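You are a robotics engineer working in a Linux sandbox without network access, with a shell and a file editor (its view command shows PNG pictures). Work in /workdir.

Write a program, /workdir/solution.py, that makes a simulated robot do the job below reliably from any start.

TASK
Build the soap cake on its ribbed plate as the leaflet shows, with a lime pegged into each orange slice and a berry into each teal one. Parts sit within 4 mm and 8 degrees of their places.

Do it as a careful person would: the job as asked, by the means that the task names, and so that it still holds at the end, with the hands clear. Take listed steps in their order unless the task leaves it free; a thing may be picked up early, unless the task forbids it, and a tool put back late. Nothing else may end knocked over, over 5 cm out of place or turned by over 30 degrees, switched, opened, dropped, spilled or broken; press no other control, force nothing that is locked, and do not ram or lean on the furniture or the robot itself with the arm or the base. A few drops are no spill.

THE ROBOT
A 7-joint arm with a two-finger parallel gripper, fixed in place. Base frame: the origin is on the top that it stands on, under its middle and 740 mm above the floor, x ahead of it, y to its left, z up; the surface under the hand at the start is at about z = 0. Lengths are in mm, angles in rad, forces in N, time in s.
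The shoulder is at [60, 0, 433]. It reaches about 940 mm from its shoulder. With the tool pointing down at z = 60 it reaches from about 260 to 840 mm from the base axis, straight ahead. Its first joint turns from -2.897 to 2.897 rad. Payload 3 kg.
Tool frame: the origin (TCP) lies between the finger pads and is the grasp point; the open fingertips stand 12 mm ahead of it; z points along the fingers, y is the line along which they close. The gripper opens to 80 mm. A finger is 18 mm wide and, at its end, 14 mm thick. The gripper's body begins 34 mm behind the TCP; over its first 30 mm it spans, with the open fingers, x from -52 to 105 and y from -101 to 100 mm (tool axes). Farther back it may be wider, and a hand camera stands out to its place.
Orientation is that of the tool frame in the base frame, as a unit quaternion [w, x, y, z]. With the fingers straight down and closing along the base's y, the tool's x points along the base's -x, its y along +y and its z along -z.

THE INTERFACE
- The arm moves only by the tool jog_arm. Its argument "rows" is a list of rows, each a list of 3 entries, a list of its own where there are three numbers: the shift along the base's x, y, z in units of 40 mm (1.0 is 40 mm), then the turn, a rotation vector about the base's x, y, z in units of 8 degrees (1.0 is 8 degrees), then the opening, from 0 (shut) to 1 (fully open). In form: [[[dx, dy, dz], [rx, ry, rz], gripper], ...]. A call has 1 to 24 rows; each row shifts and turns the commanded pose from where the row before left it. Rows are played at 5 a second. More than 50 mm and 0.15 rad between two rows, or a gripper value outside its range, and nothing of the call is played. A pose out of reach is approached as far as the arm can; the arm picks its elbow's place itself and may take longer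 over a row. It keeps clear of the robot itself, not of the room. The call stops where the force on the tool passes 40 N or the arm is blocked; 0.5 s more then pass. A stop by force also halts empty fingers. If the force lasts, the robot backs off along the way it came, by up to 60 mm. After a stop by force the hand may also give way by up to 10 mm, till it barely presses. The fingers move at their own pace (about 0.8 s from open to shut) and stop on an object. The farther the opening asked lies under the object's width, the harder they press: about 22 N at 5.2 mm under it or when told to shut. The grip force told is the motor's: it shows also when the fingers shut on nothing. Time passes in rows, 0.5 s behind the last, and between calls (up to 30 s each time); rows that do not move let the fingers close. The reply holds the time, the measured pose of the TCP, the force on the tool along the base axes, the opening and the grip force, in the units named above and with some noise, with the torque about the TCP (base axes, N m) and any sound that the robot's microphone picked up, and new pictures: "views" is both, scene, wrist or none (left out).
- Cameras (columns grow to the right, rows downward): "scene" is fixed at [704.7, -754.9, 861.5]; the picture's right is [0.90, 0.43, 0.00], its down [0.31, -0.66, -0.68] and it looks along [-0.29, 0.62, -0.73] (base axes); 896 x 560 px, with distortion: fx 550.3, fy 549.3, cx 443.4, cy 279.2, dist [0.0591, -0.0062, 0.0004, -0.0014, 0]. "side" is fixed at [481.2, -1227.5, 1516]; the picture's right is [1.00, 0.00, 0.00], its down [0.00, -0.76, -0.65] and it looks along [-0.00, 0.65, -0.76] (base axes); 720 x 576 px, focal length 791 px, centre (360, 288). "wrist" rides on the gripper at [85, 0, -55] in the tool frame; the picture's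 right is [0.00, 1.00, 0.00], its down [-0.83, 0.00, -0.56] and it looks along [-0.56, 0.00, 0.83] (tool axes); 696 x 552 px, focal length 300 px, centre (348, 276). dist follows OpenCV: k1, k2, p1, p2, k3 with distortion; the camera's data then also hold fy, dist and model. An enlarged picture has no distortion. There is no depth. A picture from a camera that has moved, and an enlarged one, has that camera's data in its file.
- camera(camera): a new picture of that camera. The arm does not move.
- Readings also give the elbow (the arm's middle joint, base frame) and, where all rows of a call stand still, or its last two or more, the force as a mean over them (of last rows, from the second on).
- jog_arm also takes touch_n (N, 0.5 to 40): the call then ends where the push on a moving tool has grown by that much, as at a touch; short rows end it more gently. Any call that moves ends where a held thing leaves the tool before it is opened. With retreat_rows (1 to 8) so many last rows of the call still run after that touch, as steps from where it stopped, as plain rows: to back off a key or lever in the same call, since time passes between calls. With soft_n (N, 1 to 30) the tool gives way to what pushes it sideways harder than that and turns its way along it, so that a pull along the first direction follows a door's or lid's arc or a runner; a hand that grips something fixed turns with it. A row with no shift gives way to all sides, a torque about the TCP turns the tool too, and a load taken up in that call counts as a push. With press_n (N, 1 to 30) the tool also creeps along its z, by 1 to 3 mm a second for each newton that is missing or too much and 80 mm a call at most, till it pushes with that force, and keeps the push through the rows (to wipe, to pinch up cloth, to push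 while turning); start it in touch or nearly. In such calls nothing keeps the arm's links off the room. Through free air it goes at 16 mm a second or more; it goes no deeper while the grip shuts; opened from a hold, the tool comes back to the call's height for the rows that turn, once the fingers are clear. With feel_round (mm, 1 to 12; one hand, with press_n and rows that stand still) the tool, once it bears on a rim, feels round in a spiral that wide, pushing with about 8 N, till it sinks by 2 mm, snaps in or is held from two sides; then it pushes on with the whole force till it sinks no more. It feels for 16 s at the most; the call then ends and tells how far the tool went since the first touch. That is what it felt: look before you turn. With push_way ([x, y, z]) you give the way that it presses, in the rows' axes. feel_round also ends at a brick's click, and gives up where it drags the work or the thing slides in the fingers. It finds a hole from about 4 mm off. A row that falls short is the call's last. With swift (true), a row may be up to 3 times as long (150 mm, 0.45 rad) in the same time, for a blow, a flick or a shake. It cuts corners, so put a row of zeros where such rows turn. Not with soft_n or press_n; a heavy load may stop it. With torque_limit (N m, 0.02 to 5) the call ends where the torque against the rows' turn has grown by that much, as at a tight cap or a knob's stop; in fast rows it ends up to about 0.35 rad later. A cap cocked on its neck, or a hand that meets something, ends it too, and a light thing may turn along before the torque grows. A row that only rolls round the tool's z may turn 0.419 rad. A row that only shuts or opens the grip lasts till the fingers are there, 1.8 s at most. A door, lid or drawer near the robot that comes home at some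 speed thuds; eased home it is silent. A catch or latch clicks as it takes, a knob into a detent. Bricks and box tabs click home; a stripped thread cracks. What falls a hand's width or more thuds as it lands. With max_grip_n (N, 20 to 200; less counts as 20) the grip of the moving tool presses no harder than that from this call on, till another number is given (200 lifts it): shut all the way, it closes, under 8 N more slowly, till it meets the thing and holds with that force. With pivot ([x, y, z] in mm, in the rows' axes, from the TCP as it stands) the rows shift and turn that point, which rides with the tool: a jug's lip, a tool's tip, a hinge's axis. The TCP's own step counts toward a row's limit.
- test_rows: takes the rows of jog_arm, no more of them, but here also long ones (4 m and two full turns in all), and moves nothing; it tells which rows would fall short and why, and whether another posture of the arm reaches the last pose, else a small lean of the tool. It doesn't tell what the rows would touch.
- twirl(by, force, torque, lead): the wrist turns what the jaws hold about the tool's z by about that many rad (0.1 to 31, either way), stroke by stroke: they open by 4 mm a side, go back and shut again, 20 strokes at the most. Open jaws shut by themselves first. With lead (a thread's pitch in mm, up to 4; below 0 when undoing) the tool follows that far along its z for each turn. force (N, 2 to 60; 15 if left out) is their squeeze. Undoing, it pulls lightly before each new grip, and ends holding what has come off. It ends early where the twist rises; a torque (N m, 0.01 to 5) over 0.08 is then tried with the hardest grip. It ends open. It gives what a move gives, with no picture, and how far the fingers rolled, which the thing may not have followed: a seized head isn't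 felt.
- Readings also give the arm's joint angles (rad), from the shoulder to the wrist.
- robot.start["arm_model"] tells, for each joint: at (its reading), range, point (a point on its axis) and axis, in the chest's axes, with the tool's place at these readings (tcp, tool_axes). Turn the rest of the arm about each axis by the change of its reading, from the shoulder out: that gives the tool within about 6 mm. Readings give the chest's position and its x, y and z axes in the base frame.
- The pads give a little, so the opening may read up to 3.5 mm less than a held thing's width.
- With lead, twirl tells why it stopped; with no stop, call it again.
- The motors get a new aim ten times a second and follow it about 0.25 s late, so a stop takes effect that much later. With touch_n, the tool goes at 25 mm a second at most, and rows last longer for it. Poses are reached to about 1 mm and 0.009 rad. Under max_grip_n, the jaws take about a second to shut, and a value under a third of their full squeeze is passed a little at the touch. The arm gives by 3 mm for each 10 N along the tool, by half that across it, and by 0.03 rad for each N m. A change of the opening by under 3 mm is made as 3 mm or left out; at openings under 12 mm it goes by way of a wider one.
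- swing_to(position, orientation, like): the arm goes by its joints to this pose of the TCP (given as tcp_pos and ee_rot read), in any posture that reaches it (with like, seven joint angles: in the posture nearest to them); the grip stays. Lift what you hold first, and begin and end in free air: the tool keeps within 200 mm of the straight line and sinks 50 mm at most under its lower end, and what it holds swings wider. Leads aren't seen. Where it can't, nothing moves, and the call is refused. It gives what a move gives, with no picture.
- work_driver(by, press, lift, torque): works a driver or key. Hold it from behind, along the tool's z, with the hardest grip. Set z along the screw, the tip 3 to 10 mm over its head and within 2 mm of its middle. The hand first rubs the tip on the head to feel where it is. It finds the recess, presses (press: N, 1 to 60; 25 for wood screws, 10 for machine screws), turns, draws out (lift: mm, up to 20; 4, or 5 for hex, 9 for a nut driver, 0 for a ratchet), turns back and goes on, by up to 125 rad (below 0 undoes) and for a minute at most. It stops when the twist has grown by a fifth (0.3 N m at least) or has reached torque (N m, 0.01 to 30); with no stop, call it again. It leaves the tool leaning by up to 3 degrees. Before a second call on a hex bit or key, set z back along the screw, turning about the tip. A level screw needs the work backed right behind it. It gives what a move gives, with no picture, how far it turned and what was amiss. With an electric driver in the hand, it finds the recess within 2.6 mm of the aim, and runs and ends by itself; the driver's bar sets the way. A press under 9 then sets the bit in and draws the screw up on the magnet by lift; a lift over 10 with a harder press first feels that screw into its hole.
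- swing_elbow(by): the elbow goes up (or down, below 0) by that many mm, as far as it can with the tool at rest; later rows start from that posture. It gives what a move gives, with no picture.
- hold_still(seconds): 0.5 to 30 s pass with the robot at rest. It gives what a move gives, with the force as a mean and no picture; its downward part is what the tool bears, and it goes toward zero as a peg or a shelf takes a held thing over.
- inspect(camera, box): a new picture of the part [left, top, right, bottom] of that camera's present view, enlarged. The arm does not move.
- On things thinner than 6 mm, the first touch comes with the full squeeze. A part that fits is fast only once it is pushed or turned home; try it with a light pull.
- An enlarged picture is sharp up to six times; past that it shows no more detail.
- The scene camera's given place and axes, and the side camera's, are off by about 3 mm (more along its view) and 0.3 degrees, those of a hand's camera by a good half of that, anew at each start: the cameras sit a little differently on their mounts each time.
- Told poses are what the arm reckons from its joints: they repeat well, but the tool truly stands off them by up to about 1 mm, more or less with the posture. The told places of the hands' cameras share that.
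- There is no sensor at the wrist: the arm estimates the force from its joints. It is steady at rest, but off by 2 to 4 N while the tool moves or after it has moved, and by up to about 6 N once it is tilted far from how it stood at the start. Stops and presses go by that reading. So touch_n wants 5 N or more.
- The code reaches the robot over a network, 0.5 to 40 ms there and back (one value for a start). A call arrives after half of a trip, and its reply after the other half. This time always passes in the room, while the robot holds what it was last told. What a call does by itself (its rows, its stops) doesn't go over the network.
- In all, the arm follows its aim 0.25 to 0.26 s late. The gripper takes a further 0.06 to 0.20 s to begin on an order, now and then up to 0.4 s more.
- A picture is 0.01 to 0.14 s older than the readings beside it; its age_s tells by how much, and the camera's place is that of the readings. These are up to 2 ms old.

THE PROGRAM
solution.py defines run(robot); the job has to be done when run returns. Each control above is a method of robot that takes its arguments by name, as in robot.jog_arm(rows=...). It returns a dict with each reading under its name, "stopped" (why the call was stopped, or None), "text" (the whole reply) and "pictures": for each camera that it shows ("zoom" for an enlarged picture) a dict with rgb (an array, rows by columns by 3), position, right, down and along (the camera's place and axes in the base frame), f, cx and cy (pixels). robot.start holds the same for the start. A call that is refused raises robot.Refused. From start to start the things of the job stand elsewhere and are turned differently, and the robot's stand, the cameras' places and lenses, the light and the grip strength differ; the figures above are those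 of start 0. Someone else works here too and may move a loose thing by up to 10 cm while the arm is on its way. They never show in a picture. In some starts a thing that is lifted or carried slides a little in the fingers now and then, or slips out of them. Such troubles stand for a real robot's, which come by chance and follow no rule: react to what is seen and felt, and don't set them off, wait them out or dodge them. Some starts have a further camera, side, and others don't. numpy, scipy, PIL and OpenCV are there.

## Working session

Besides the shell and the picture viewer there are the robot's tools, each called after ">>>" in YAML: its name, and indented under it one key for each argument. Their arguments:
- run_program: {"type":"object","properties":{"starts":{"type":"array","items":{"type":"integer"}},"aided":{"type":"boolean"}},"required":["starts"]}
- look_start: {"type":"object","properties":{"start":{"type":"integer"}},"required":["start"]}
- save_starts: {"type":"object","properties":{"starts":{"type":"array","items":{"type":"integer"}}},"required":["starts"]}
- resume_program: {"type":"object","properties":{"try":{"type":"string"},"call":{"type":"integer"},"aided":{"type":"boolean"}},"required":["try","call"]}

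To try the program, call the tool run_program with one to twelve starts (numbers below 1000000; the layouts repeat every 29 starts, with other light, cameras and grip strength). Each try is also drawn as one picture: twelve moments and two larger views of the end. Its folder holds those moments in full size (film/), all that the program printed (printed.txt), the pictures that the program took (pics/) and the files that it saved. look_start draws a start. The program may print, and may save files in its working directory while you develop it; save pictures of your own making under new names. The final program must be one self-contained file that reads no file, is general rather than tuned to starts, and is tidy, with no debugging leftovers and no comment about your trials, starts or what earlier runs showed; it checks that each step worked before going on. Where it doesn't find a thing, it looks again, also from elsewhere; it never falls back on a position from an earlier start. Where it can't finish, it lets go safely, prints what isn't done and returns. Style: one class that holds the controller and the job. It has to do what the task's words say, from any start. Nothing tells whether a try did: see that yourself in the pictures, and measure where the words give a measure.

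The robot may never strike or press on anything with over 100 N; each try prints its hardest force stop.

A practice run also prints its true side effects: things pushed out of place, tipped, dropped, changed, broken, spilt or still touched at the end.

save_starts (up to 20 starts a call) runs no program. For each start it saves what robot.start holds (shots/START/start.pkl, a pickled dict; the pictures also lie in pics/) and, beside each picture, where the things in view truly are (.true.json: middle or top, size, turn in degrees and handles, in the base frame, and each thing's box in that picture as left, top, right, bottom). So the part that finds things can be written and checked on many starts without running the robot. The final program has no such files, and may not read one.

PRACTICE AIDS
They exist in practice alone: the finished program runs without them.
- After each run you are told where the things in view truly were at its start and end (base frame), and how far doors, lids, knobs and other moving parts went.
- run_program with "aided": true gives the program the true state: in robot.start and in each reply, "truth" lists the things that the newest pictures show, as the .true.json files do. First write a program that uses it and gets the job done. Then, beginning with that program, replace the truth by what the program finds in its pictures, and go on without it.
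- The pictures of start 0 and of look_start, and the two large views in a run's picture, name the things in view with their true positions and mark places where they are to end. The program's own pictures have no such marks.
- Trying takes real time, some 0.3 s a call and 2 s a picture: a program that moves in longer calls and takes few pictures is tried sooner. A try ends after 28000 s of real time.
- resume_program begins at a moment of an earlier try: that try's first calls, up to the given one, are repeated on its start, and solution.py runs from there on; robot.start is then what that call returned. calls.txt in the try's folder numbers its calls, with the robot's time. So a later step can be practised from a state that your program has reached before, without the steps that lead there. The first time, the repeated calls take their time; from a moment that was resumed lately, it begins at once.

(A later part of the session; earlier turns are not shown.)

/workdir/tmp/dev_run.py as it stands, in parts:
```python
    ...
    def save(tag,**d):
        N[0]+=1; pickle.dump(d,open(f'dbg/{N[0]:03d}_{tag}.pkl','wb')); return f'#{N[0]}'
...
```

>>> run_program:
  starts: [174,175,176,177,178,179,180,181,182,183,184,185]

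```text
start 174: the program ran to its end; ended at 851 s after 693 calls; force stops 0; side effects: none; picture: runs/030_start174/film.png
truly, at the start (base frame, mm): lemongrass soap slice middle [356.0, -244.0, 20.0], turned -48.0 degrees; pegged soap lime middle [662.0, -393.0, 25.0], turned 97.0 degrees; mint soap slice middle [255.0, 36.0, 29.0], turned -135.0 degrees; soap berry middle [486.0, -264.0, 26.0], turned -119.0 degrees; lemongrass soap slice middle [276.0, 327.0, 20.0], turned -155.0 degrees; pegged soap lime middle [540.0, -380.0, 16.0], turned 126.0 degrees; mint soap slice middle [226.0, -166.0, 20.0], turned -84.0 degrees; soap berry middle [650.0, -9.0, 26.0], turned 175.0 degrees; lemongrass soap slice middle [277.0, 140.0, 29.0], turned -67.0 degrees; pegged soap lime middle [639.0, -115.0, 25.0], turned -31.0 degrees; mint soap slice middle [453.0, 144.0, 29.0], turned 12.0 degrees; soap berry middle [827.0, -177.0, 26.0], turned 0.0 degrees; lemongrass soap slice middle [402.0, 43.0, 29.0], turned -155.0 degrees; pegged soap lime middle [700.0, -83.0, 25.0], turned 70.0 degrees; mint soap slice middle [194.0, 230.0, 26.0], turned 152.0 degrees; soap berry middle [529.0, 38.0, 26.0], turned 38.0 degrees
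truly, at the end (base frame, mm): lemongrass soap slice middle [439.0, -140.0, 45.0], turned -135.0 degrees; pegged soap lime middle [520.0, -142.0, 69.0], turned 44.0 degrees; mint soap slice middle [535.0, -101.0, 45.0], turned 0.0 degrees; soap berry middle [479.0, -158.0, 70.0], turned -130.0 degrees; lemongrass soap slice middle [518.0, -61.0, 45.0], turned 45.0 degrees; pegged soap lime middle [520.0, -60.0, 69.0], turned 135.0 degrees; mint soap slice middle [423.0, -101.0, 45.0], turned 180.0 degrees; soap berry middle [421.0, -101.0, 70.0], turned 131.0 degrees; lemongrass soap slice middle [440.0, -61.0, 45.0], turned 134.0 degrees; pegged soap lime middle [438.0, -141.0, 69.0], turned -45.0 degrees; mint soap slice middle [479.0, -157.0, 45.0], turned -91.0 degrees; soap berry middle [537.0, -101.0, 70.0], turned -145.0 degrees; lemongrass soap slice middle [519.0, -140.0, 45.0], turned -46.0 degrees; pegged soap lime middle [438.0, -59.0, 69.0], turned -135.0 degrees; mint soap slice middle [479.0, -45.0, 45.0], turned 90.0 degrees; soap berry middle [478.0, -42.0, 70.0], turned -39.0 degrees
The cake is complete.

start 175: the program ran to its end; ended at 718 s after 550 calls; force stops 0; side effects: none; picture: runs/030_start175/film.png
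truly, at the start (base frame, mm): lemongrass soap slice middle [553.0, 213.0, 29.0], turned -68.0 degrees; pegged soap lime middle [175.0, 11.0, 16.0], turned -42.0 degrees; mint soap slice middle [444.0, 281.0, 23.0], turned -107.0 degrees; soap berry middle [201.0, 78.0, 9.0], turned -30.0 degrees; lemongrass soap slice middle [865.0, 212.0, 29.0], turned 43.0 degrees; pegged soap lime middle [173.0, -67.0, 25.0], turned -178.0 degrees; mint soap slice middle [577.0, 405.0, 24.0], turned -98.0 degrees; soap berry middle [409.0, -30.0, 26.0], turned -124.0 degrees; lemongrass soap slice middle [838.0, 332.0, 25.0], turned 155.0 degrees; pegged soap lime middle [483.0, -93.0, 25.0], turned -171.0 degrees; mint soap slice middle [664.0, 134.0, 29.0], turned -123.0 degrees; soap berry middle [368.0, -258.0, 26.0], turned -160.0 degrees; lemongrass soap slice middle [627.0, -15.0, 29.0], turned -45.0 degrees; pegged soap lime middle [533.0, -51.0, 25.0], turned -126.0 degrees; mint soap slice middle [738.0, 176.0, 29.0], turned -128.0 degrees; soap berry middle [496.0, -145.0, 26.0], turned 52.0 degrees
truly, at the end (base frame, mm): lemongrass soap slice middle [426.0, 125.0, 45.0], turned 134.0 degrees; pegged soap lime middle [424.0, 128.0, 69.0], turned 50.0 degrees; mint soap slice middle [464.0, 143.0, 45.0], turned 90.0 degrees; soap berry middle [201.0, 78.0, 9.0], turned -30.0 degrees; lemongrass soap slice middle [425.0, 47.0, 45.0], turned -135.0 degrees; pegged soap lime middle [115.0, -66.0, 7.0], turned 141.0 degrees; mint soap slice middle [465.0, 30.0, 45.0], turned -91.0 degrees; soap berry middle [409.0, -30.0, 26.0], turned -124.0 degrees; lemongrass soap slice middle [505.0, 47.0, 45.0], turned -45.0 degrees; pegged soap lime middle [423.0, 46.0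, 69.0], turned -45.0 degrees; mint soap slice middle [409.0, 87.0, 45.0], turned 180.0 degrees; soap berry middle [368.0, -258.0, 26.0], turned -160.0 degrees; lemongrass soap slice middle [504.0, 125.0, 45.0], turned 45.0 degrees; pegged soap lime middle [506.0, 128.0, 69.0], turned -45.0 degrees; mint soap slice middle [521.0, 86.0, 45.0], turned -1.0 degrees; soap berry middle [496.0, -145.0, 26.0], turned 52.0 degrees
Setback: the orange part slid in the fingers.
Setback: the lime part slipped out of the fingers.
Setback: the lime part slid in the fingers.
Setback: no place to put the lime part.
Setback: no place to put the lime part.
Setback: no place to put the lime part.
Setback: no place to put the lime part.
Setback: no place to put the lime part.
Setback: no place to put the lime part.
Setback: no place to put the lime part.
Setback: no place to put the lime part.
Setback: no place to put the lime part.
Setback: no place to put the lime part.
Setback: no place to put the lime part.
Setback: no place to put the lime part.
Setback: no place to put the lime part.
Setback: no place to put the lime part.
Setback: no place to put the lime part.
Setback: no place to put the lime part.
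Setback: no place to put the lime part.
Setback: no place to put the lime part.
Setback: no place to put the lime part.
Setback: no place to put the lime part.
Setback: no place to put the lime part.
Setback: no place to put the lime part.
Setback: no place to put the lime part.
Setback: no place to put the lime part.
Setback: no place to put the lime part.
Setback: no place to put the lime part.
Setback: no place to put the lime part.
Not done: lime, lime, berry, berry, berry, berry, cream

start 176: the program ran to its end; ended at 1134 s after 906 calls; force stops 0; side effects: none; picture: runs/030_start176/film.png
truly, at the start (base frame, mm): lemongrass soap slice middle [356.0, 219.0, 20.0], turned 63.0 degrees; pegged soap lime middle [161.0, -78.0, 25.0], turned 150.0 degrees; mint soap slice middle [776.0, 401.0, 24.0], turned -76.0 degrees; soap berry middle [209.0, -104.0, 26.0], turned -165.0 degrees; lemongrass soap slice middle [801.0, 114.0, 29.0], turned -132.0 degrees; pegged soap lime middle [224.0, -189.0, 25.0], turned 26.0 degrees; mint soap slice middle [578.0, 402.0, 24.0], turned 36.0 degrees; soap berry middle [503.0, -60.0, 26.0], turned 41.0 degrees; lemongrass soap slice middle [884.0, 212.0, 29.0], turned 28.0 degrees; pegged soap lime middle [445.0, -151.0, 16.0], turned -52.0 degrees; mint soap slice middle [641.0, 114.0, 29.0], turned 57.0 degrees; soap berry middle [395.0, -223.0, 26.0], turned 14.0 degrees; lemongrass soap slice middle [603.0, 182.0, 29.0], turned 135.0 degrees; pegged soap lime middle [465.0, -133.0, 25.0], turned 35.0 degrees; mint soap slice middle [691.0, 212.0, 29.0], turned -80.0 degrees; soap berry middle [554.0, 1.0, 26.0], turned 103.0 degrees
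truly, at the end (base frame, mm): lemongrass soap slice middle [506.0, 47.0, 45.0], turned -44.0 degrees; pegged soap lime middle [425.0, 127.0, 69.0], turned -135.0 degrees; mint soap slice middle [465.0, 142.0, 45.0], turned 90.0 degrees; soap berry middle [523.0, 87.0, 70.0], turned -162.0 degrees; lemongrass soap slice middle [426.0, 125.0, 45.0], turned 136.0 degrees; pegged soap lime middle [508.0, 44.0, 69.0], turned 45.0 degrees; mint soap slice middle [466.0, 30.0, 45.0], turned -90.0 degrees; soap berry middle [466.0, 29.0, 70.0], turned 37.0 degrees; lemongrass soap slice middle [426.0, 47.0, 45.0], turned -134.0 degrees; pegged soap lime middle [424.0, 45.0, 69.0], turned 135.0 degrees; mint soap slice middle [409.0, 86.0, 45.0], turned 180.0 degrees; soap berry middle [465.0, 145.0, 70.0], turned 154.0 degrees; lemongrass soap slice middle [504.0, 126.0, 45.0], turned 45.0 degrees; pegged soap lime middle [506.0, 128.0, 69.0], turned 135.0 degrees; mint soap slice middle [521.0, 87.0, 45.0], turned 0.0 degrees; soap berry middle [407.0, 86.0, 70.0], turned 149.0 degrees
Setback: the arm cannot go straight down here.
The cake is complete.

start 177: the program ran to its end; ended at 1438 s after 1163 calls; force stops 0; side effects: none; picture: runs/030_start177/film.png
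truly, at the start (base frame, mm): lemongrass soap slice middle [464.0, 287.0, 24.0], turned 52.0 degrees; pegged soap lime middle [531.0, 220.0, 25.0], turned 87.0 degrees; mint soap slice middle [594.0, 410.0, 25.0], turned -39.0 degrees; soap berry middle [237.0, 117.0, 9.0], turned -137.0 degrees; lemongrass soap slice middle [877.0, 203.0, 29.0], turned 20.0 degrees; pegged soap lime middle [318.0, 139.0, 16.0], turned 81.0 degrees; mint soap slice middle [695.0, 433.0, 29.0], turned 164.0 degrees; soap berry middle [366.0, -48.0, 30.0], turned -135.0 degrees; lemongrass soap slice middle [789.0, 369.0, 27.0], turned 13.0 degrees; pegged soap lime middle [474.0, -168.0, 25.0], turned 173.0 degrees; mint soap slice middle [710.0, 85.0, 29.0], turned 133.0 degrees; soap berry middle [346.0, -267.0, 26.0], turned -51.0 degrees; lemongrass soap slice middle [603.0, 182.0, 29.0], turned 135.0 degrees; pegged soap lime middle [509.0, -98.0, 25.0], turned -7.0 degrees; mint soap slice middle [667.0, 246.0, 29.0], turned 135.0 degrees; soap berry middle [587.0, -7.0, 26.0], turned 108.0 degrees
truly, at the end (base frame, mm): lemongrass soap slice middle [505.0, 127.0, 45.0], turned 46.0 degrees; pegged soap lime middle [507.0, 129.0, 69.0], turned 135.0 degrees; mint soap slice middle [466.0, 143.0, 45.0], turned 89.0 degrees; soap berry middle [465.0, 28.0, 70.0], turned 34.0 degrees; lemongrass soap slice middle [425.0, 47.0, 45.0], turned -135.0 degrees; pegged soap lime middle [425.0, 127.0, 69.0], turned 45.0 degrees; mint soap slice middle [410.0, 87.0, 45.0], turned -180.0 degrees; soap berry middle [407.0, 86.0, 70.0], turned 153.0 degrees; lemongrass soap slice middle [426.0, 126.0, 45.0], turned 135.0 degrees; pegged soap lime middle [506.0, 46.0, 69.0], turned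 45.0 degrees; mint soap slice middle [520.0, 87.0, 45.0], turned 0.0 degrees; soap berry middle [523.0, 86.0, 70.0], turned -37.0 degrees; lemongrass soap slice middle [504.0, 48.0, 45.0], turned -45.0 degrees; pegged soap lime middle [424.0, 45.0, 69.0], turned -45.0 degrees; mint soap slice middle [465.0, 30.0, 45.0], turned -90.0 degrees; soap berry middle [465.0, 145.0, 70.0], turned 140.0 degrees
Setback: the cream part is not where it was.
Setback: the cream part is not where it was.
Setback: the cream part is not where it was.
Setback: the cream part is not where it was.
Setback: the cream part is not where it was.
Setback: the cream part is not where it was.
Setback: the cream part does not go into its place.
Setback: the cream part does not go into its place.
Setback: the cream part does not go into its place.
The cake is complete.

start 178: the program ran to its end; ended at 1004 s after 791 calls; force stops 0; side effects: none; picture: runs/030_start178/film.png
truly, at the start (base frame, mm): lemongrass soap slice middle [517.0, 341.0, 24.0], turned -115.0 degrees; pegged soap lime middle [235.0, 18.0, 25.0], turned -143.0 degrees; mint soap slice middle [692.0, 300.0, 29.0], turned -31.0 degrees; soap berry middle [346.0, 135.0, 26.0], turned -123.0 degrees; lemongrass soap slice middle [767.0, 216.0, 29.0], turned 135.0 degrees; pegged soap lime middle [223.0, -70.0, 16.0], turned -137.0 degrees; mint soap slice middle [466.0, 424.0, 20.0], turned 41.0 degrees; soap berry middle [676.0, 32.0, 26.0], turned 97.0 degrees; lemongrass soap slice middle [766.0, 345.0, 29.0], turned 135.0 degrees; pegged soap lime middle [525.0, -51.0, 25.0], turned 55.0 degrees; mint soap slice middle [598.0, -1.0, 29.0], turned 127.0 degrees; soap berry middle [281.0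, -190.0, 26.0], turned 60.0 degrees; lemongrass soap slice middle [688.0, 167.0, 29.0], turned 137.0 degrees; pegged soap lime middle [466.0, -121.0, 25.0], turned 176.0 degrees; mint soap slice middle [837.0, 294.0, 29.0], turned 109.0 degrees; soap berry middle [578.0, -81.0, 26.0], turned 178.0 degrees
truly, at the end (base frame, mm): lemongrass soap slice middle [541.0, 82.0, 45.0], turned -45.0 degrees; pegged soap lime middle [460.0, 163.0, 69.0], turned 44.0 degrees; mint soap slice middle [444.0, 121.0, 45.0], turned -180.0 degrees; soap berry middle [500.0, 64.0, 70.0], turned 137.0 degrees; lemongrass soap slice middle [462.0, 162.0, 45.0], turned 135.0 degrees; pegged soap lime middle [543.0, 162.0, 69.0], turned 135.0 degrees; mint soap slice middle [502.0, 177.0, 45.0], turned 90.0 degrees; soap berry middle [441.0, 121.0, 70.0], turned 110.0 degrees; lemongrass soap slice middle [461.0, 81.0, 45.0], turned -135.0 degrees; pegged soap lime middle [459.0, 80.0, 69.0], turned 135.0 degrees; mint soap slice middle [556.0, 121.0, 45.0], turned 0.0 degrees; soap berry middle [558.0, 121.0, 70.0], turned 105.0 degrees; lemongrass soap slice middle [540.0, 160.0, 45.0], turned 46.0 degrees; pegged soap lime middle [543.0, 81.0, 69.0], turned -136.0 degrees; mint soap slice middle [500.0, 66.0, 45.0], turned -90.0 degrees; soap berry middle [502.0, 180.0, 70.0], turned -111.0 degrees
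Setback: the arm falls short of its way.
Setback: the arm falls short of its way.
The cake is complete.

start 179: the program ran to its end; ended at 870 s after 691 calls; force stops 0; side effects: none; picture: runs/030_start179/film.png
truly, at the start (base frame, mm): lemongrass soap slice middle [474.0, 481.0, 20.0], turned -108.0 degrees; pegged soap lime middle [235.0, -86.0, 25.0], turned 26.0 degrees; mint soap slice middle [703.0, 401.0, 29.0], turned -142.0 degrees; soap berry middle [234.0, 3.0, 26.0], turned -29.0 degrees; lemongrass soap slice middle [776.0, 200.0, 29.0], turned 22.0 degrees; pegged soap lime middle [269.0, 48.0, 25.0], turned -179.0 degrees; mint soap slice middle [766.0, 448.0, 29.0], turned -127.0 degrees; soap berry middle [506.0, -58.0, 26.0], turned -89.0 degrees; lemongrass soap slice middle [823.0, 315.0, 29.0], turned 166.0 degrees; pegged soap lime middle [362.0, -52.0, 29.0], turned -135.0 degrees; mint soap slice middle [737.0, 116.0, 29.0], turned -152.0 degrees; soap berry middle [414.0, -226.0, 26.0], turned 105.0 degrees; lemongrass soap slice middle [638.0, 217.0, 29.0], turned 135.0 degrees; pegged soap lime middle [546.0, -24.0, 25.0], turned -134.0 degrees; mint soap slice middle [703.0, 292.0, 29.0], turned -41.0 degrees; soap berry middle [649.0, 22.0, 26.0], turned 51.0 degrees
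truly, at the end (base frame, mm): lemongrass soap slice middle [540.0, 161.0, 45.0], turned 45.0 degrees; pegged soap lime middle [460.0, 163.0, 69.0], turned 45.0 degrees; mint soap slice middle [500.0, 178.0, 45.0], turned 90.0 degrees; soap berry middle [501.0, 63.0, 70.0], turned 29.0 degrees; lemongrass soap slice middle [461.0, 83.0, 45.0], turned -135.0 degrees; pegged soap lime middle [541.0, 81.0, 69.0], turned 45.0 degrees; mint soap slice middle [556.0, 122.0, 45.0], turned -1.0 degrees; soap berry middle [501.0, 179.0, 70.0], turned -27.0 degrees; lemongrass soap slice middle [540.0, 83.0, 45.0], turned -45.0 degrees; pegged soap lime middle [460.0, 81.0, 69.0], turned -45.0 degrees; mint soap slice middle [445.0, 122.0, 45.0], turned 180.0 degrees; soap berry middle [558.0, 122.0, 70.0], turned -176.0 degrees; lemongrass soap slice middle [461.0, 161.0, 45.0], turned 135.0 degrees; pegged soap lime middle [543.0, 163.0, 69.0], turned -45.0 degrees; mint soap slice middle [501.0, 66.0, 45.0], turned -91.0 degrees; soap berry middle [443.0, 121.0, 70.0], turned 68.0 degrees
Setback: the orange part slid in the fingers.
The cake is complete.

start 180: the program ran to its end; ended at 1324 s after 911 calls; force stops 0; side effects: none; picture: runs/030_start180/film.png
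truly, at the start (base frame, mm): lemongrass soap slice middle [567.0, 413.0, 20.0], turned 52.0 degrees; pegged soap lime middle [207.0, -4.0, 13.0], turned 139.0 degrees; mint soap slice middle [546.0, 255.0, 29.0], turned 171.0 degrees; soap berry middle [221.0, -170.0, 26.0], turned 18.0 degrees; lemongrass soap slice middle [732.0, 181.0, 29.0], turned 135.0 degrees; pegged soap lime middle [222.0, 52.0, 16.0], turned 52.0 degrees; mint soap slice middle [665.0, 374.0, 29.0], turned 135.0 degrees; soap berry middle [431.0, -60.0, 26.0], turned -37.0 degrees; lemongrass soap slice middle [883.0, 216.0, 29.0], turned 79.0 degrees; pegged soap lime middle [496.0, -129.0, 25.0], turned 0.0 degrees; mint soap slice middle [558.0, -63.0, 29.0], turned 115.0 degrees; soap berry middle [380.0, -240.0, 26.0], turned -91.0 degrees; lemongrass soap slice middle [603.0, 182.0, 29.0], turned 135.0 degrees; pegged soap lime middle [419.0, -101.0, 29.0], turned -135.0 degrees; mint soap slice middle [817.0, 150.0, 29.0], turned 116.0 degrees; soap berry middle [445.0, -168.0, 26.0], turned 2.0 degrees
truly, at the end (base frame, mm): lemongrass soap slice middle [505.0, 126.0, 45.0], turned 45.0 degrees; pegged soap lime middle [487.0, 142.0, 70.0], turned -3.0 degrees; mint soap slice middle [465.0, 31.0, 45.0], turned -90.0 degrees; soap berry middle [221.0, -170.0, 26.0], turned 18.0 degrees; lemongrass soap slice middle [426.0, 126.0, 45.0], turned 136.0 degrees; pegged soap lime middle [505.0, 44.0, 69.0], turned 46.0 degrees; mint soap slice middle [465.0, 142.0, 45.0], turned 90.0 degrees; soap berry middle [431.0, -60.0, 26.0], turned -37.0 degrees; lemongrass soap slice middle [504.0, 46.0, 45.0], turned -45.0 degrees; pegged soap lime middle [507.0, 128.0, 69.0],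 turned -45.0 degrees; mint soap slice middle [409.0, 86.0, 45.0], turned -179.0 degrees; soap berry middle [380.0, -241.0, 26.0], turned -91.0 degrees; lemongrass soap slice middle [425.0, 46.0, 45.0], turned -135.0 degrees; pegged soap lime middle [423.0, 45.0, 69.0], turned -44.0 degrees; mint soap slice middle [521.0, 86.0, 45.0], turned 0.0 degrees; soap berry middle [445.0, -168.0, 26.0], turned 2.0 degrees
Setback: the teal part is not where it was.
Setback: the lime part slipped out of the fingers.
Setback: no grasp for any lime part.
Setback: no grasp for any lime part.
Setback: no grasp for any lime part.
Setback: no grasp for any lime part.
Setback: no grasp for any lime part.
Setback: no grasp for any lime part.
Setback: no grasp for any lime part.
Setback: no grasp for any lime part.
Setback: no grasp for any lime part.
Setback: no grasp for any lime part.
Setback: no grasp for any lime part.
Setback: no grasp for any lime part.
Setback: no grasp for any lime part.
Setback: no grasp for any lime part.
Setback: no grasp for any lime part.
Setback: no grasp for any lime part.
Setback: no grasp for any lime part.
Setback: no grasp for any lime part.
Setback: no grasp for any lime part.
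Setback: no grasp for any lime part.
Setback: no grasp for any lime part.
Setback: no grasp for any lime part.
Setback: no grasp for any lime part.
Setback: no grasp for any lime part.
Setback: no grasp for any lime part.
Not done: lime, berry, berry, berry, berry, cream

start 181: the program ran to its end; ended at 987 s after 784 calls; force stops 0; side effects: none; picture: runs/030_start181/film.png
truly, at the start (base frame, mm): lemongrass soap slice middle [81.0, -379.0, 20.0], turned -40.0 degrees; pegged soap lime middle [287.0, -658.0, 25.0], turned 59.0 degrees; mint soap slice middle [124.0, -184.0, 25.0], turned 179.0 degrees; soap berry middle [165.0, -535.0, 26.0], turned 105.0 degrees; lemongrass soap slice middle [318.0, 21.0, 29.0], turned 1.0 degrees; pegged soap lime middle [239.0, -616.0, 29.0], turned 177.0 degrees; mint soap slice middle [221.0, 85.0, 29.0], turned 154.0 degrees; soap berry middle [371.0, -371.0, 18.0], turned -179.0 degrees; lemongrass soap slice middle [384.0, 122.0, 27.0], turned 168.0 degrees; pegged soap lime middle [293.0, -531.0, 29.0], turned -90.0 degrees; mint soap slice middle [439.0, -346.0, 29.0], turned 34.0 degrees; soap berry middle [424.0, -632.0, 26.0], turned -52.0 degrees; lemongrass soap slice middle [352.0, -140.0, 29.0], turned -34.0 degrees; pegged soap lime middle [431.0, -495.0, 25.0], turned -131.0 degrees; mint soap slice middle [298.0, -55.0, 29.0], turned -180.0 degrees; soap berry middle [368.0, -531.0, 30.0], turned -90.0 degrees
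truly, at the end (base frame, mm): lemongrass soap slice middle [269.0, -253.0, 45.0], turned 90.0 degrees; pegged soap lime middle [269.0, -368.0, 69.0], turned 0.0 degrees; mint soap slice middle [307.0, -349.0, 45.0], turned -45.0 degrees; soap berry middle [309.0, -268.0, 70.0], turned 102.0 degrees; lemongrass soap slice middle [269.0, -366.0, 45.0], turned -90.0 degrees; pegged soap lime middle [328.0, -308.0, 69.0], turned -90.0 degrees; mint soap slice middle [229.0, -270.0, 45.0], turned 134.0 degrees; soap berry middle [226.0, -351.0, 70.0], turned -54.0 degrees; lemongrass soap slice middle [325.0, -309.0, 45.0], turned 0.0 degrees; pegged soap lime middle [210.0, -311.0, 69.0], turned -90.0 degrees; mint soap slice middle [228.0, -349.0, 45.0], turned -135.0 degrees; soap berry middle [308.0, -350.0, 70.0], turned -18.0 degrees; lemongrass soap slice middle [212.0, -310.0, 45.0], turned 180.0 degrees; pegged soap lime middle [270.0, -251.0, 69.0], turned 179.0 degrees; mint soap slice middle [307.0, -270.0, 45.0], turned 45.0 degrees; soap berry middle [227.0, -268.0, 70.0], turned -104.0 degrees
Setback: the teal part is not where it was.
The cake is complete.

start 182: the program ran to its end; ended at 794 s after 620 calls; force stops 0; side effects: none; picture: runs/030_start182/film.png
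truly, at the start (base frame, mm): lemongrass soap slice middle [432.0, 251.0, 25.0], turned -45.0 degrees; pegged soap lime middle [187.0, 11.0, 16.0], turned 140.0 degrees; mint soap slice middle [767.0, 398.0, 26.0], turned 141.0 degrees; soap berry middle [233.0, -155.0, 26.0], turned 115.0 degrees; lemongrass soap slice middle [836.0, 332.0, 26.0], turned 9.0 degrees; pegged soap lime middle [192.0, -125.0, 25.0], turned -46.0 degrees; mint soap slice middle [625.0, 346.0, 29.0], turned 48.0 degrees; soap berry middle [600.0, 48.0, 26.0], turned -142.0 degrees; lemongrass soap slice middle [730.0, 309.0, 29.0], turned 135.0 degrees; pegged soap lime middle [502.0, -122.0, 25.0], turned -153.0 degrees; mint soap slice middle [602.0, 157.0, 29.0], turned -70.0 degrees; soap berry middle [375.0, -213.0, 26.0], turned -92.0 degrees; lemongrass soap slice middle [563.0, -24.0, 29.0], turned 175.0 degrees; pegged soap lime middle [443.0, -206.0, 25.0], turned -24.0 degrees; mint soap slice middle [666.0, 246.0, 29.0], turned 135.0 degrees; soap berry middle [412.0, -165.0, 26.0], turned 79.0 degrees
truly, at the end (base frame, mm): lemongrass soap slice middle [425.0, 47.0, 45.0], turned -135.0 degrees; pegged soap lime middle [187.0, 11.0, 16.0], turned 140.0 degrees; mint soap slice middle [520.0, 87.0, 45.0], turned 0.0 degrees; soap berry middle [233.0, -155.0, 26.0], turned 115.0 degrees; lemongrass soap slice middle [425.0, 126.0, 45.0], turned 135.0 degrees; pegged soap lime middle [192.0, -125.0, 25.0], turned -46.0 degrees; mint soap slice middle [465.0, 143.0, 45.0], turned 90.0 degrees; soap berry middle [600.0, 48.0, 26.0], turned -141.0 degrees; lemongrass soap slice middle [505.0, 127.0, 45.0], turned 46.0 degrees; pegged soap lime middle [507.0, 129.0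, 69.0], turned -45.0 degrees; mint soap slice middle [465.0, 31.0, 45.0], turned -90.0 degrees; soap berry middle [375.0, -213.0, 26.0], turned -92.0 degrees; lemongrass soap slice middle [504.0, 48.0, 45.0], turned -45.0 degrees; pegged soap lime middle [441.0, -195.0, 16.0], turned 84.0 degrees; mint soap slice middle [410.0, 86.0, 45.0], turned -180.0 degrees; soap berry middle [412.0, -165.0, 26.0], turned 79.0 degrees
Setback: the teal part slipped out of the fingers.
Setback: the teal part slipped out of the fingers.
Setback: the teal part slid in the fingers.
Setback: the fingers missed the core part.
Setback: no clear way for the arm.
Setback: no place to put the lime part.
Setback: no place to put the lime part.
Setback: no place to put the lime part.
Setback: no place to put the lime part.
Setback: no place to put the lime part.
Setback: no place to put the lime part.
Setback: no place to put the lime part.
Setback: no place to put the lime part.
Setback: no place to put the lime part.
Setback: no place to put the lime part.
Setback: no place to put the lime part.
Setback: no place to put the lime part.
Setback: no place to put the lime part.
Setback: no place to put the lime part.
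Setback: no place to put the lime part.
Setback: no place to put the lime part.
Setback: no place to put the lime part.
Setback: no place to put the lime part.
Setback: no place to put the lime part.
Setback: no place to put the lime part.
Setback: no place to put the lime part.
Setback: no place to put the lime part.
Setback: no place to put the lime part.
Setback: no place to put the lime part.
Setback: no place to put the lime part.
Setback: no place to put the lime part.
Setback: no place to put the lime part.
Setback: no place to put the lime part.
Not done: lime, lime, lime, berry, berry, berry, berry, cream

start 183: the program ran to its end; ended at 907 s after 705 calls; force stops 0; side effects: none; picture: runs/030_start183/film.png
truly, at the start (base frame, mm): lemongrass soap slice middle [392.0, 422.0, 20.0], turned -123.0 degrees; pegged soap lime middle [342.0, 159.0, 16.0], turned -41.0 degrees; mint soap slice middle [546.0, 239.0, 29.0], turned -96.0 degrees; soap berry middle [281.0, 112.0, 17.0], turned 35.0 degrees; lemongrass soap slice middle [696.0, 209.0, 29.0], turned -66.0 degrees; pegged soap lime middle [226.0, -150.0, 25.0], turned -104.0 degrees; mint soap slice middle [697.0, 465.0, 27.0], turned 65.0 degrees; soap berry middle [454.0, -168.0, 26.0], turned 76.0 degrees; lemongrass soap slice middle [730.0, 309.0, 29.0], turned 135.0 degrees; pegged soap lime middle [527.0, -74.0, 25.0], turned 75.0 degrees; mint soap slice middle [586.0, -28.0, 29.0], turned 158.0 degrees; soap berry middle [398.0, -261.0, 26.0], turned -25.0 degrees; lemongrass soap slice middle [603.0, 182.0, 29.0], turned 135.0 degrees; pegged soap lime middle [409.0, -43.0, 25.0], turned -115.0 degrees; mint soap slice middle [828.0, 154.0, 29.0],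 turned 178.0 degrees; soap berry middle [469.0, -84.0, 26.0], turned 71.0 degrees
truly, at the end (base frame, mm): lemongrass soap slice middle [506.0, 125.0, 45.0], turned 45.0 degrees; pegged soap lime middle [507.0, 46.0, 69.0], turned -135.0 degrees; mint soap slice middle [520.0, 86.0, 45.0], turned 0.0 degrees; soap berry middle [464.0, 28.0, 70.0], turned 66.0 degrees; lemongrass soap slice middle [505.0, 47.0, 45.0], turned -46.0 degrees; pegged soap lime middle [424.0, 127.0, 69.0], turned -135.0 degrees; mint soap slice middle [466.0, 142.0, 45.0], turned 90.0 degrees; soap berry middle [522.0, 87.0, 70.0], turned 157.0 degrees; lemongrass soap slice middle [425.0, 126.0, 45.0], turned 135.0 degrees; pegged soap lime middle [508.0, 127.0, 69.0], turned 135.0 degrees; mint soap slice middle [409.0, 86.0, 45.0], turned -180.0 degrees; soap berry middle [407.0, 86.0, 70.0], turned -49.0 degrees; lemongrass soap slice middle [425.0, 46.0, 45.0], turned -135.0 degrees; pegged soap lime middle [423.0, 45.0, 69.0], turned -45.0 degrees; mint soap slice middle [464.0, 30.0, 45.0], turned -90.0 degrees; soap berry middle [465.0, 145.0, 70.0], turned 71.0 degrees
Setback: the teal part slid in the fingers.
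Setback: the teal part is not where it was.
The cake is complete.

start 184: the program ran to its end; ended at 1405 s after 1112 calls; force stops 0; side effects: none; picture: runs/030_start184/film.png
truly, at the start (base frame, mm): lemongrass soap slice middle [556.0, 241.0, 29.0], turned 46.0 degrees; pegged soap lime middle [302.0, 118.0, 16.0], turned -150.0 degrees; mint soap slice middle [517.0, 342.0, 23.0], turned -147.0 degrees; soap berry middle [188.0, -52.0, 26.0], turned 7.0 degrees; lemongrass soap slice middle [834.0, 142.0, 29.0], turned 135.0 degrees; pegged soap lime middle [217.0, -159.0, 25.0], turned 114.0 degrees; mint soap slice middle [715.0, 432.0, 29.0], turned -178.0 degrees; soap berry middle [541.0, -117.0, 26.0], turned -13.0 degrees; lemongrass soap slice middle [789.0, 202.0, 29.0], turned 35.0 degrees; pegged soap lime middle [523.0, -42.0, 25.0], turned 48.0 degrees; mint soap slice middle [643.0, 41.0, 29.0], turned -85.0 degrees; soap berry middle [378.0, -267.0, 26.0], turned 33.0 degrees; lemongrass soap slice middle [603.0, 182.0, 29.0], turned 135.0 degrees; pegged soap lime middle [422.0, -50.0, 25.0], turned 37.0 degrees; mint soap slice middle [805.0, 361.0, 26.0], turned 140.0 degrees; soap berry middle [606.0, -19.0, 26.0], turned 132.0 degrees
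truly, at the end (base frame, mm): lemongrass soap slice middle [505.0, 125.0, 45.0], turned 45.0 degrees; pegged soap lime middle [508.0, 44.0, 69.0], turned 46.0 degrees; mint soap slice middle [465.0, 143.0, 45.0], turned 90.0 degrees; soap berry middle [523.0, 86.0, 70.0], turned 180.0 degrees; lemongrass soap slice middle [505.0, 46.0, 45.0], turned -45.0 degrees; pegged soap lime middle [425.0, 128.0, 69.0], turned -135.0 degrees; mint soap slice middle [410.0, 87.0, 45.0], turned -180.0 degrees; soap berry middle [466.0, 145.0, 70.0], turned 84.0 degrees; lemongrass soap slice middle [426.0, 46.0, 45.0], turned -135.0 degrees; pegged soap lime middle [508.0, 127.0, 69.0], turned 135.0 degrees; mint soap slice middle [521.0, 86.0, 45.0], turned 0.0 degrees; soap berry middle [465.0, 29.0, 70.0], turned 41.0 degrees; lemongrass soap slice middle [426.0, 126.0, 45.0], turned 135.0 degrees; pegged soap lime middle [424.0, 44.0, 69.0], turned 134.0 degrees; mint soap slice middle [465.0, 31.0, 45.0], turned -90.0 degrees; soap berry middle [408.0, 87.0, 70.0], turned 157.0 degrees
Setback: the arm falls short of its way.
Setback: the arm cannot go straight down here.
Setback: the cream part is not in its place.
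Setback: not found yet: cream.
Setback: not found yet: cream.
Setback: not found yet: cream.
Setback: not found yet: cream.
Setback: not found yet: cream.
Setback: not found yet: cream.
Setback: not found yet: cream.
The cake is complete.

start 185: the program ran to its end; ended at 1064 s after 853 calls; force stops 0; side effects: none; picture: runs/030_start185/film.png
truly, at the start (base frame, mm): lemongrass soap slice middle [564.0, 208.0, 29.0], turned 81.0 degrees; pegged soap lime middle [228.0, 24.0, 16.0], turned -95.0 degrees; mint soap slice middle [392.0, 309.0, 20.0], turned -117.0 degrees; soap berry middle [233.0, -174.0, 26.0], turned 77.0 degrees; lemongrass soap slice middle [740.0, 169.0, 29.0], turned -10.0 degrees; pegged soap lime middle [380.0, 186.0, 16.0], turned -20.0 degrees; mint soap slice middle [666.0, 419.0, 29.0], turned 136.0 degrees; soap berry middle [453.0, -208.0, 26.0], turned 146.0 degrees; lemongrass soap slice middle [782.0, 340.0, 29.0], turned -38.0 degrees; pegged soap lime middle [394.0, -15.0, 25.0], turned 32.0 degrees; mint soap slice middle [628.0, 28.0, 29.0], turned 151.0 degrees; soap berry middle [328.0, -236.0, 26.0], turned 49.0 degrees; lemongrass soap slice middle [617.0, 147.0, 29.0], turned 136.0 degrees; pegged soap lime middle [451.0, -63.0, 16.0], turned -60.0 degrees; mint soap slice middle [666.0, 246.0, 29.0], turned 135.0 degrees; soap berry middle [402.0, -175.0, 26.0], turned -161.0 degrees
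truly, at the end (base frame, mm): lemongrass soap slice middle [426.0, 47.0, 45.0], turned -134.0 degrees; pegged soap lime middle [423.0, 128.0, 69.0], turned 44.0 degrees; mint soap slice middle [465.0, 32.0, 45.0], turned -90.0 degrees; soap berry middle [464.0, 145.0, 70.0], turned -176.0 degrees; lemongrass soap slice middle [505.0, 47.0, 45.0], turned -45.0 degrees; pegged soap lime middle [425.0, 46.0, 69.0], turned -45.0 degrees; mint soap slice middle [464.0, 143.0, 45.0], turned 90.0 degrees; soap berry middle [523.0, 88.0, 70.0], turned 166.0 degrees; lemongrass soap slice middle [425.0, 126.0, 45.0], turned 135.0 degrees; pegged soap lime middle [507.0, 45.0, 69.0], turned 45.0 degrees; mint soap slice middle [521.0, 87.0, 45.0], turned 0.0 degrees; soap berry middle [465.0, 30.0, 70.0], turned 171.0 degrees; lemongrass soap slice middle [504.0, 126.0, 45.0], turned 45.0 degrees; pegged soap lime middle [506.0, 129.0, 69.0], turned 135.0 degrees; mint soap slice middle [409.0, 87.0, 45.0], turned -180.0 degrees; soap berry middle [407.0, 87.0, 70.0], turned -144.0 degrees
Setback: the teal part slipped out of the fingers.
Setback: the teal part slid in the fingers.
Setback: the arm cannot go straight down here.
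Setback: the arm falls short of its way.
The cake is complete.
```

```bash
cd /workdir; cmp solution.py tmp/cake.py && echo same; cp -r src src_030; for s in 175 182; do echo == $s; tail -n 42 runs/030_start$s/calls.txt | awk '{printf "%s:%s:%s  ",$1,$2,$4}'; echo; ls runs/030_start$s/pics/*.png | xargs -n1 basename | sort -n | tail -n 14 | tr '\n' ' '; echo; done; cat tmp/dev_run.py
```

```text
same
== 175
505:649.6:jog_arm  506:650.9:jog_arm  507:652.8:jog_arm  508:653.8:hold_still  509:653.8:inspect  510:653.9:inspect  511:655.2:jog_arm  512:656.3:jog_arm  513:657.2:jog_arm  514:658.3:jog_arm  515:659.3:hold_still  516:659.4:inspect  517:660.5:jog_arm  518:661.4:jog_arm  519:662.1:jog_arm  520:662.9:jog_arm  521:663.9:hold_still  522:663.9:inspect  523:670.4:jog_arm  524:673.0:swing_to  525:675.2:swing_to  526:677.4:swing_to  527:679.5:swing_to  528:680.5:hold_still  529:680.5:inspect  530:680.6:test_rows  531:684.1:jog_arm  532:687.1:jog_arm  533:688.4:jog_arm  534:689.2:jog_arm  535:691.1:jog_arm  536:691.9:jog_arm  537:694.5:jog_arm  538:695.5:hold_still  539:695.6:inspect  540:698.4:swing_to  541:699.4:hold_still  542:699.4:inspect  543:712.6:jog_arm  544:715.8:jog_arm  545:716.7:jog_arm  546:718.1:jog_arm  
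514_zoom.png 515_zoom.png 523_zoom.png 528_zoom.png 543_wrist.png 546_wrist.png 550_wrist.png 561_zoom.png 562_zoom.png 569_zoom.png 576_zoom.png 584_zoom.png 594_zoom.png 597_zoom.png 
== 182
579:729.5:jog_arm  580:730.2:jog_arm  581:731.9:jog_arm  582:732.6:jog_arm  583:734.5:jog_arm  584:735.5:hold_still  585:735.5:inspect  586:738.6:swing_to  587:739.6:hold_still  588:739.6:inspect  589:739.8:inspect  590:739.8:test_rows  591:741.5:jog_arm  592:742.6:jog_arm  593:745.4:jog_arm  594:746.5:jog_arm  595:747.8:jog_arm  596:748.8:hold_still  597:748.8:inspect  598:752.2:jog_arm  599:753.9:swing_to  600:755.4:swing_to  601:756.4:swing_to  602:757.4:hold_still  603:757.4:inspect  604:757.5:test_rows  605:760.4:jog_arm  606:762.9:jog_arm  607:764.2:jog_arm  608:764.9:jog_arm  609:766.0:jog_arm  610:766.7:jog_arm  611:768.8:jog_arm  612:769.9:hold_still  613:769.9:inspect  614:775.1:hold_still  615:775.1:inspect  616:782.4:jog_arm  617:787.7:jog_arm  618:791.7:jog_arm  619:792.6:jog_arm  620:793.9:jog_arm  
596_zoom.png 600_zoom.png 610_zoom.png 613_zoom.png 617_zoom.png 622_zoom.png 626_zoom.png 637_zoom.png 640_zoom.png 641_zoom.png 649_zoom.png 655_zoom.png 665_zoom.png 668_zoom.png 
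"""dev wrapper: runs cake.CakeBuilder with a log (log.txt), overlays (dbg/) and state pickles"""
import sys,os,time,pickle,traceback,builtins,importlib.util
import numpy as np
def make(robot,opts):
    src=open('/workdir/tmp/cake.py').read(); open('cake_used.py','w').write(src)
    import types; cake=types.ModuleType('cake'); exec(compile(src,'cake_used.py','exec'),cake.__dict__); sys.modules['cake']=cake
    g=cake.__dict__; cv2=cake.cv2; R=cake.Record
    np.set_printoptions(precision=1,suppress=True,linewidth=250)
    os.makedirs('dbg',exist_ok=True); LOG=open('log.txt','w'); SW=open('swings.txt','w'); N=[0]; SET=[]; B=[]
    def log(*a):
        print(f"{B[0].reading['t']:6.0f}",*a,file=LOG,flush=True)
    def pr(*a):
        log('###',*a); SET.append(' '.join(map(str,a)))
    g['print']=pr
    def slim(v): return R(**{**vars(v),'masks':{},'outlines':{},'image':cv2.imencode('.jpg',v.image,[1,97,cv2.IMWRITE_JPEG_SAMPLING_FACTOR,cv2.IMWRITE_JPEG_SAMPLING_FACTOR_444])[1]})
    def save(tag,**d):
        N[0]+=1; pickle.dump(d,open(f'dbg/{N[0]:03d}_{tag}.pkl','wb')); return f'#{N[0]}'
    def desc(T): return f"{T[:3,3].round()} lean {180-np.degrees(cake.tilt(T)):.0f} cam {np.degrees(np.arcsin(np.clip(T[2,0],-1,1))):.0f} sl {np.degrees(np.arcsin(T[2,1])):.0f}"
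    def pdesc(k,T): return f"{k} {cake.middle(k,T)} t{np.degrees(cake.tilt(T)):.0f} h{np.degrees(np.arctan2(T[1,0],T[0,0])):.0f}"
    of,oh,orec=cake.fit,cake.locate_hole,cake.recognise; inner=[0]
    def fit(views,kind,pose,info,slack=6.0):
        r=of(views,kind,pose,info,slack)
        if not inner[0]:
            who=sys._getframe(1).f_code.co_name; who=sys._getframe(2).f_code.co_name if who in('fit_closely','<genexpr>','<listcomp>') else who
            A=views[0].tool[:3,:3] if who=='check_load' else np.eye(3)
            log('  fit',who,kind,save(who,views=[slim(v) for v in views],kind=kind,before=pose,after=r[0],info=info,slack=slack),'d',A.T@(cake.middle(kind,r[0])-cake.middle(kind,pose)),'r',A.T@np.degrees(cake.turn_between(pose,r[0])),f'sup {r[1]:.2f}')
        return r
    def rec(views,kind,place):
        inner[0]+=1
        try: r=orec(views,kind,place)
        finally: inner[0]-=1
        log('  rec',pdesc(kind,r[0]),f'sup {r[1]:.2f} n{len(views)}',save('rec',views=[slim(v) for v in views],kind=kind,place=place,before=r[0],after=r[0])); return r
    def hole(views,place,doubt):
        r=oh(views,place,doubt); log('  hole',sys._getframe(1).f_code.co_name,save('hole',views=[slim(v) for v in views],place=place,found=r),None if r is None else r-place); return r
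    ohand=cake.fit_in_hand
    def hand(view,kind,pose):
        inner[0]+=1
        try: r=ohand(view,kind,pose); sup=of([view],kind,r,np.eye(6)*1e6,1.0)[1]
        finally: inner[0]-=1
        A=view.tool[:3,:3]
        log('  fit check_load',kind,save('hand',views=[slim(view)],kind=kind,before=pose,after=r),'d',A.T@(cake.middle(kind,r)-cake.middle(kind,pose)),'r',A.T@np.degrees(cake.turn_between(pose,r)),f'sup {sup:.2f}'); return r
    g['fit'],g['locate_hole'],g['recognise'],g['fit_in_hand']=fit,hole,rec,hand
    class Dev(cake.CakeBuilder):
        def state(s): return dict(plate=s.plate,mat=s.mat,leaflet=s.leaflet,furniture=R(origin=s.furniture.origin,height=cv2.imencode('.png',np.round(s.furniture.height*10).astype(np.uint16))[1],grown={}),parts=s.parts,slots=s.slots,gains=s.gains,correction=s.correction,mount=s.mount,failed=s.failed,joints=s.joints)
        def survey(s):
            super().survey(); log('survey',len(s.parts),'plate',s.plate[:2,3],'corr',s.correction[:3,3],'gains',s.gains)
        def next_pick(s):
            tag=save('state',**s.state()); t=time.time(); part,p=super().next_pick()
            log('PICK',pdesc(part.kind,part.pose),f"cost {p.cost:.1f} w{p.width:.0f}/{p.opening:.0f}",desc(p.tool),f'way {p.way[-1,:2].round()}' if p.way[:,:2].any() else '','->',p.delivery.goal[:3,3].round(),f't{np.degrees(cake.tilt(p.delivery.goal)):.0f} l{180-np.degrees(cake.tilt(p.delivery.tool)):.0f} {time.time()-t:.0f}s',tag,'call',CALLS[0]); return part,p
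        def set_grip(s,o):
            super().set_grip(o)
            if o==0: log('  closed',s.reading['width'],s.reading['gripper_force'])
        def descend(s,tool,st,*a):
            r=super().descend(tool,st,*a); log('  descend',desc(tool) if sys._getframe(1).f_code.co_name!='reach_for' else '',f'to {st[-1][0]:.1f} short {r:.1f} err',(s.tool[:2,3]-tool[:2,3]),f"{np.degrees(cake.length(cake.turn_between(tool,s.tool))):.1f}deg F",np.array(s.reading['force']),'STOP' if s.reading['stopped'] else ''); return r
        def search(s,place):
            log('SEARCH',place.round(),{k:s.missing(k) for k in cake.RECIPE if s.missing(k)}); super().search(place)
        def inspect(s):
            log('INSPECT'); return super().inspect()
        def step(s):
            if sum('no grasp' in x for x in SET[-3:])==3 or opts.get('until') and opts['until'](s) or time.time()-T0>opts.get('limit',3600) and not s.load:
                if s.slots: log('CUT',save('state',**s.state()),len(s.empty_slots()))
                SET.append('CUT'); return True
            return super().step()
    CALLS=[0]; T0=time.time()
    class Rob:
        def __getattr__(s,n):
            a=getattr(robot,n)
            if n in('start','Refused'): return a
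            def f(**k):
                CALLS[0]+=1
                try: r=a(**k)
                except robot.Refused as e: log('  REFUSED',n,str(e)[:60],B[0].joints.round(2).tolist(),np.round(k.get('like',0),2).tolist()); raise
                if n=='swing_to': print(np.round(B[0].joints,3).tolist(),np.round(k['like'],3).tolist(),np.round(r['joint angles'],3).tolist(),file=SW,flush=True)
                if r.get('stopped') and not(n=='jog_arm' and k.get('touch_n') and 'as much as was asked' in r['stopped']): log('  stopped',n,r['stopped'][:200],r.get('force'))
                if n=='test_rows' and 'would fall short' in r['text']: log('  test_rows',r['text'][:300])
                return r
            return f
    b=Dev(Rob()); B.append(b); return b,cake,log,SET
def run(robot,**opts):
    t0=time.time(); b,cake,log,SET=make(robot,opts)
    try:
        if opts.get('prepare'): opts['prepare'](b,cake,log)
        b.build()
    except Exception:
        log(traceback.format_exc()); print(traceback.format_exc()[-400:])
    import resource; print(f"{resource.getrusage(0).ru_maxrss//1024}MB {time.time()-t0:.0f}s",len(SET)-1,'setbacks;','CUT' if 'CUT' in SET else SET[-1][:150] if SET else '')
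```

```bash
cd /workdir; python - <<'E'
from PIL import Image,ImageDraw
L=[(182,'655'),(182,'665'),(182,'668'),(175,'584'),(175,'594'),(175,'597')]
W=Image.new('RGB',(1500,800))
for k,(s,n) in enumerate(L):
    i=Image.open(f'runs/030_start{s}/pics/{n}_zoom.png').convert('RGB').resize((500,397)); ImageDraw.Draw(i).text((5,5),f'{s} {n}',fill=(255,255,0)); W.paste(i,((k%3)*500,(k//3)*400))
W.save('tmp/m0.png')
E
```

```text
(no output)
```

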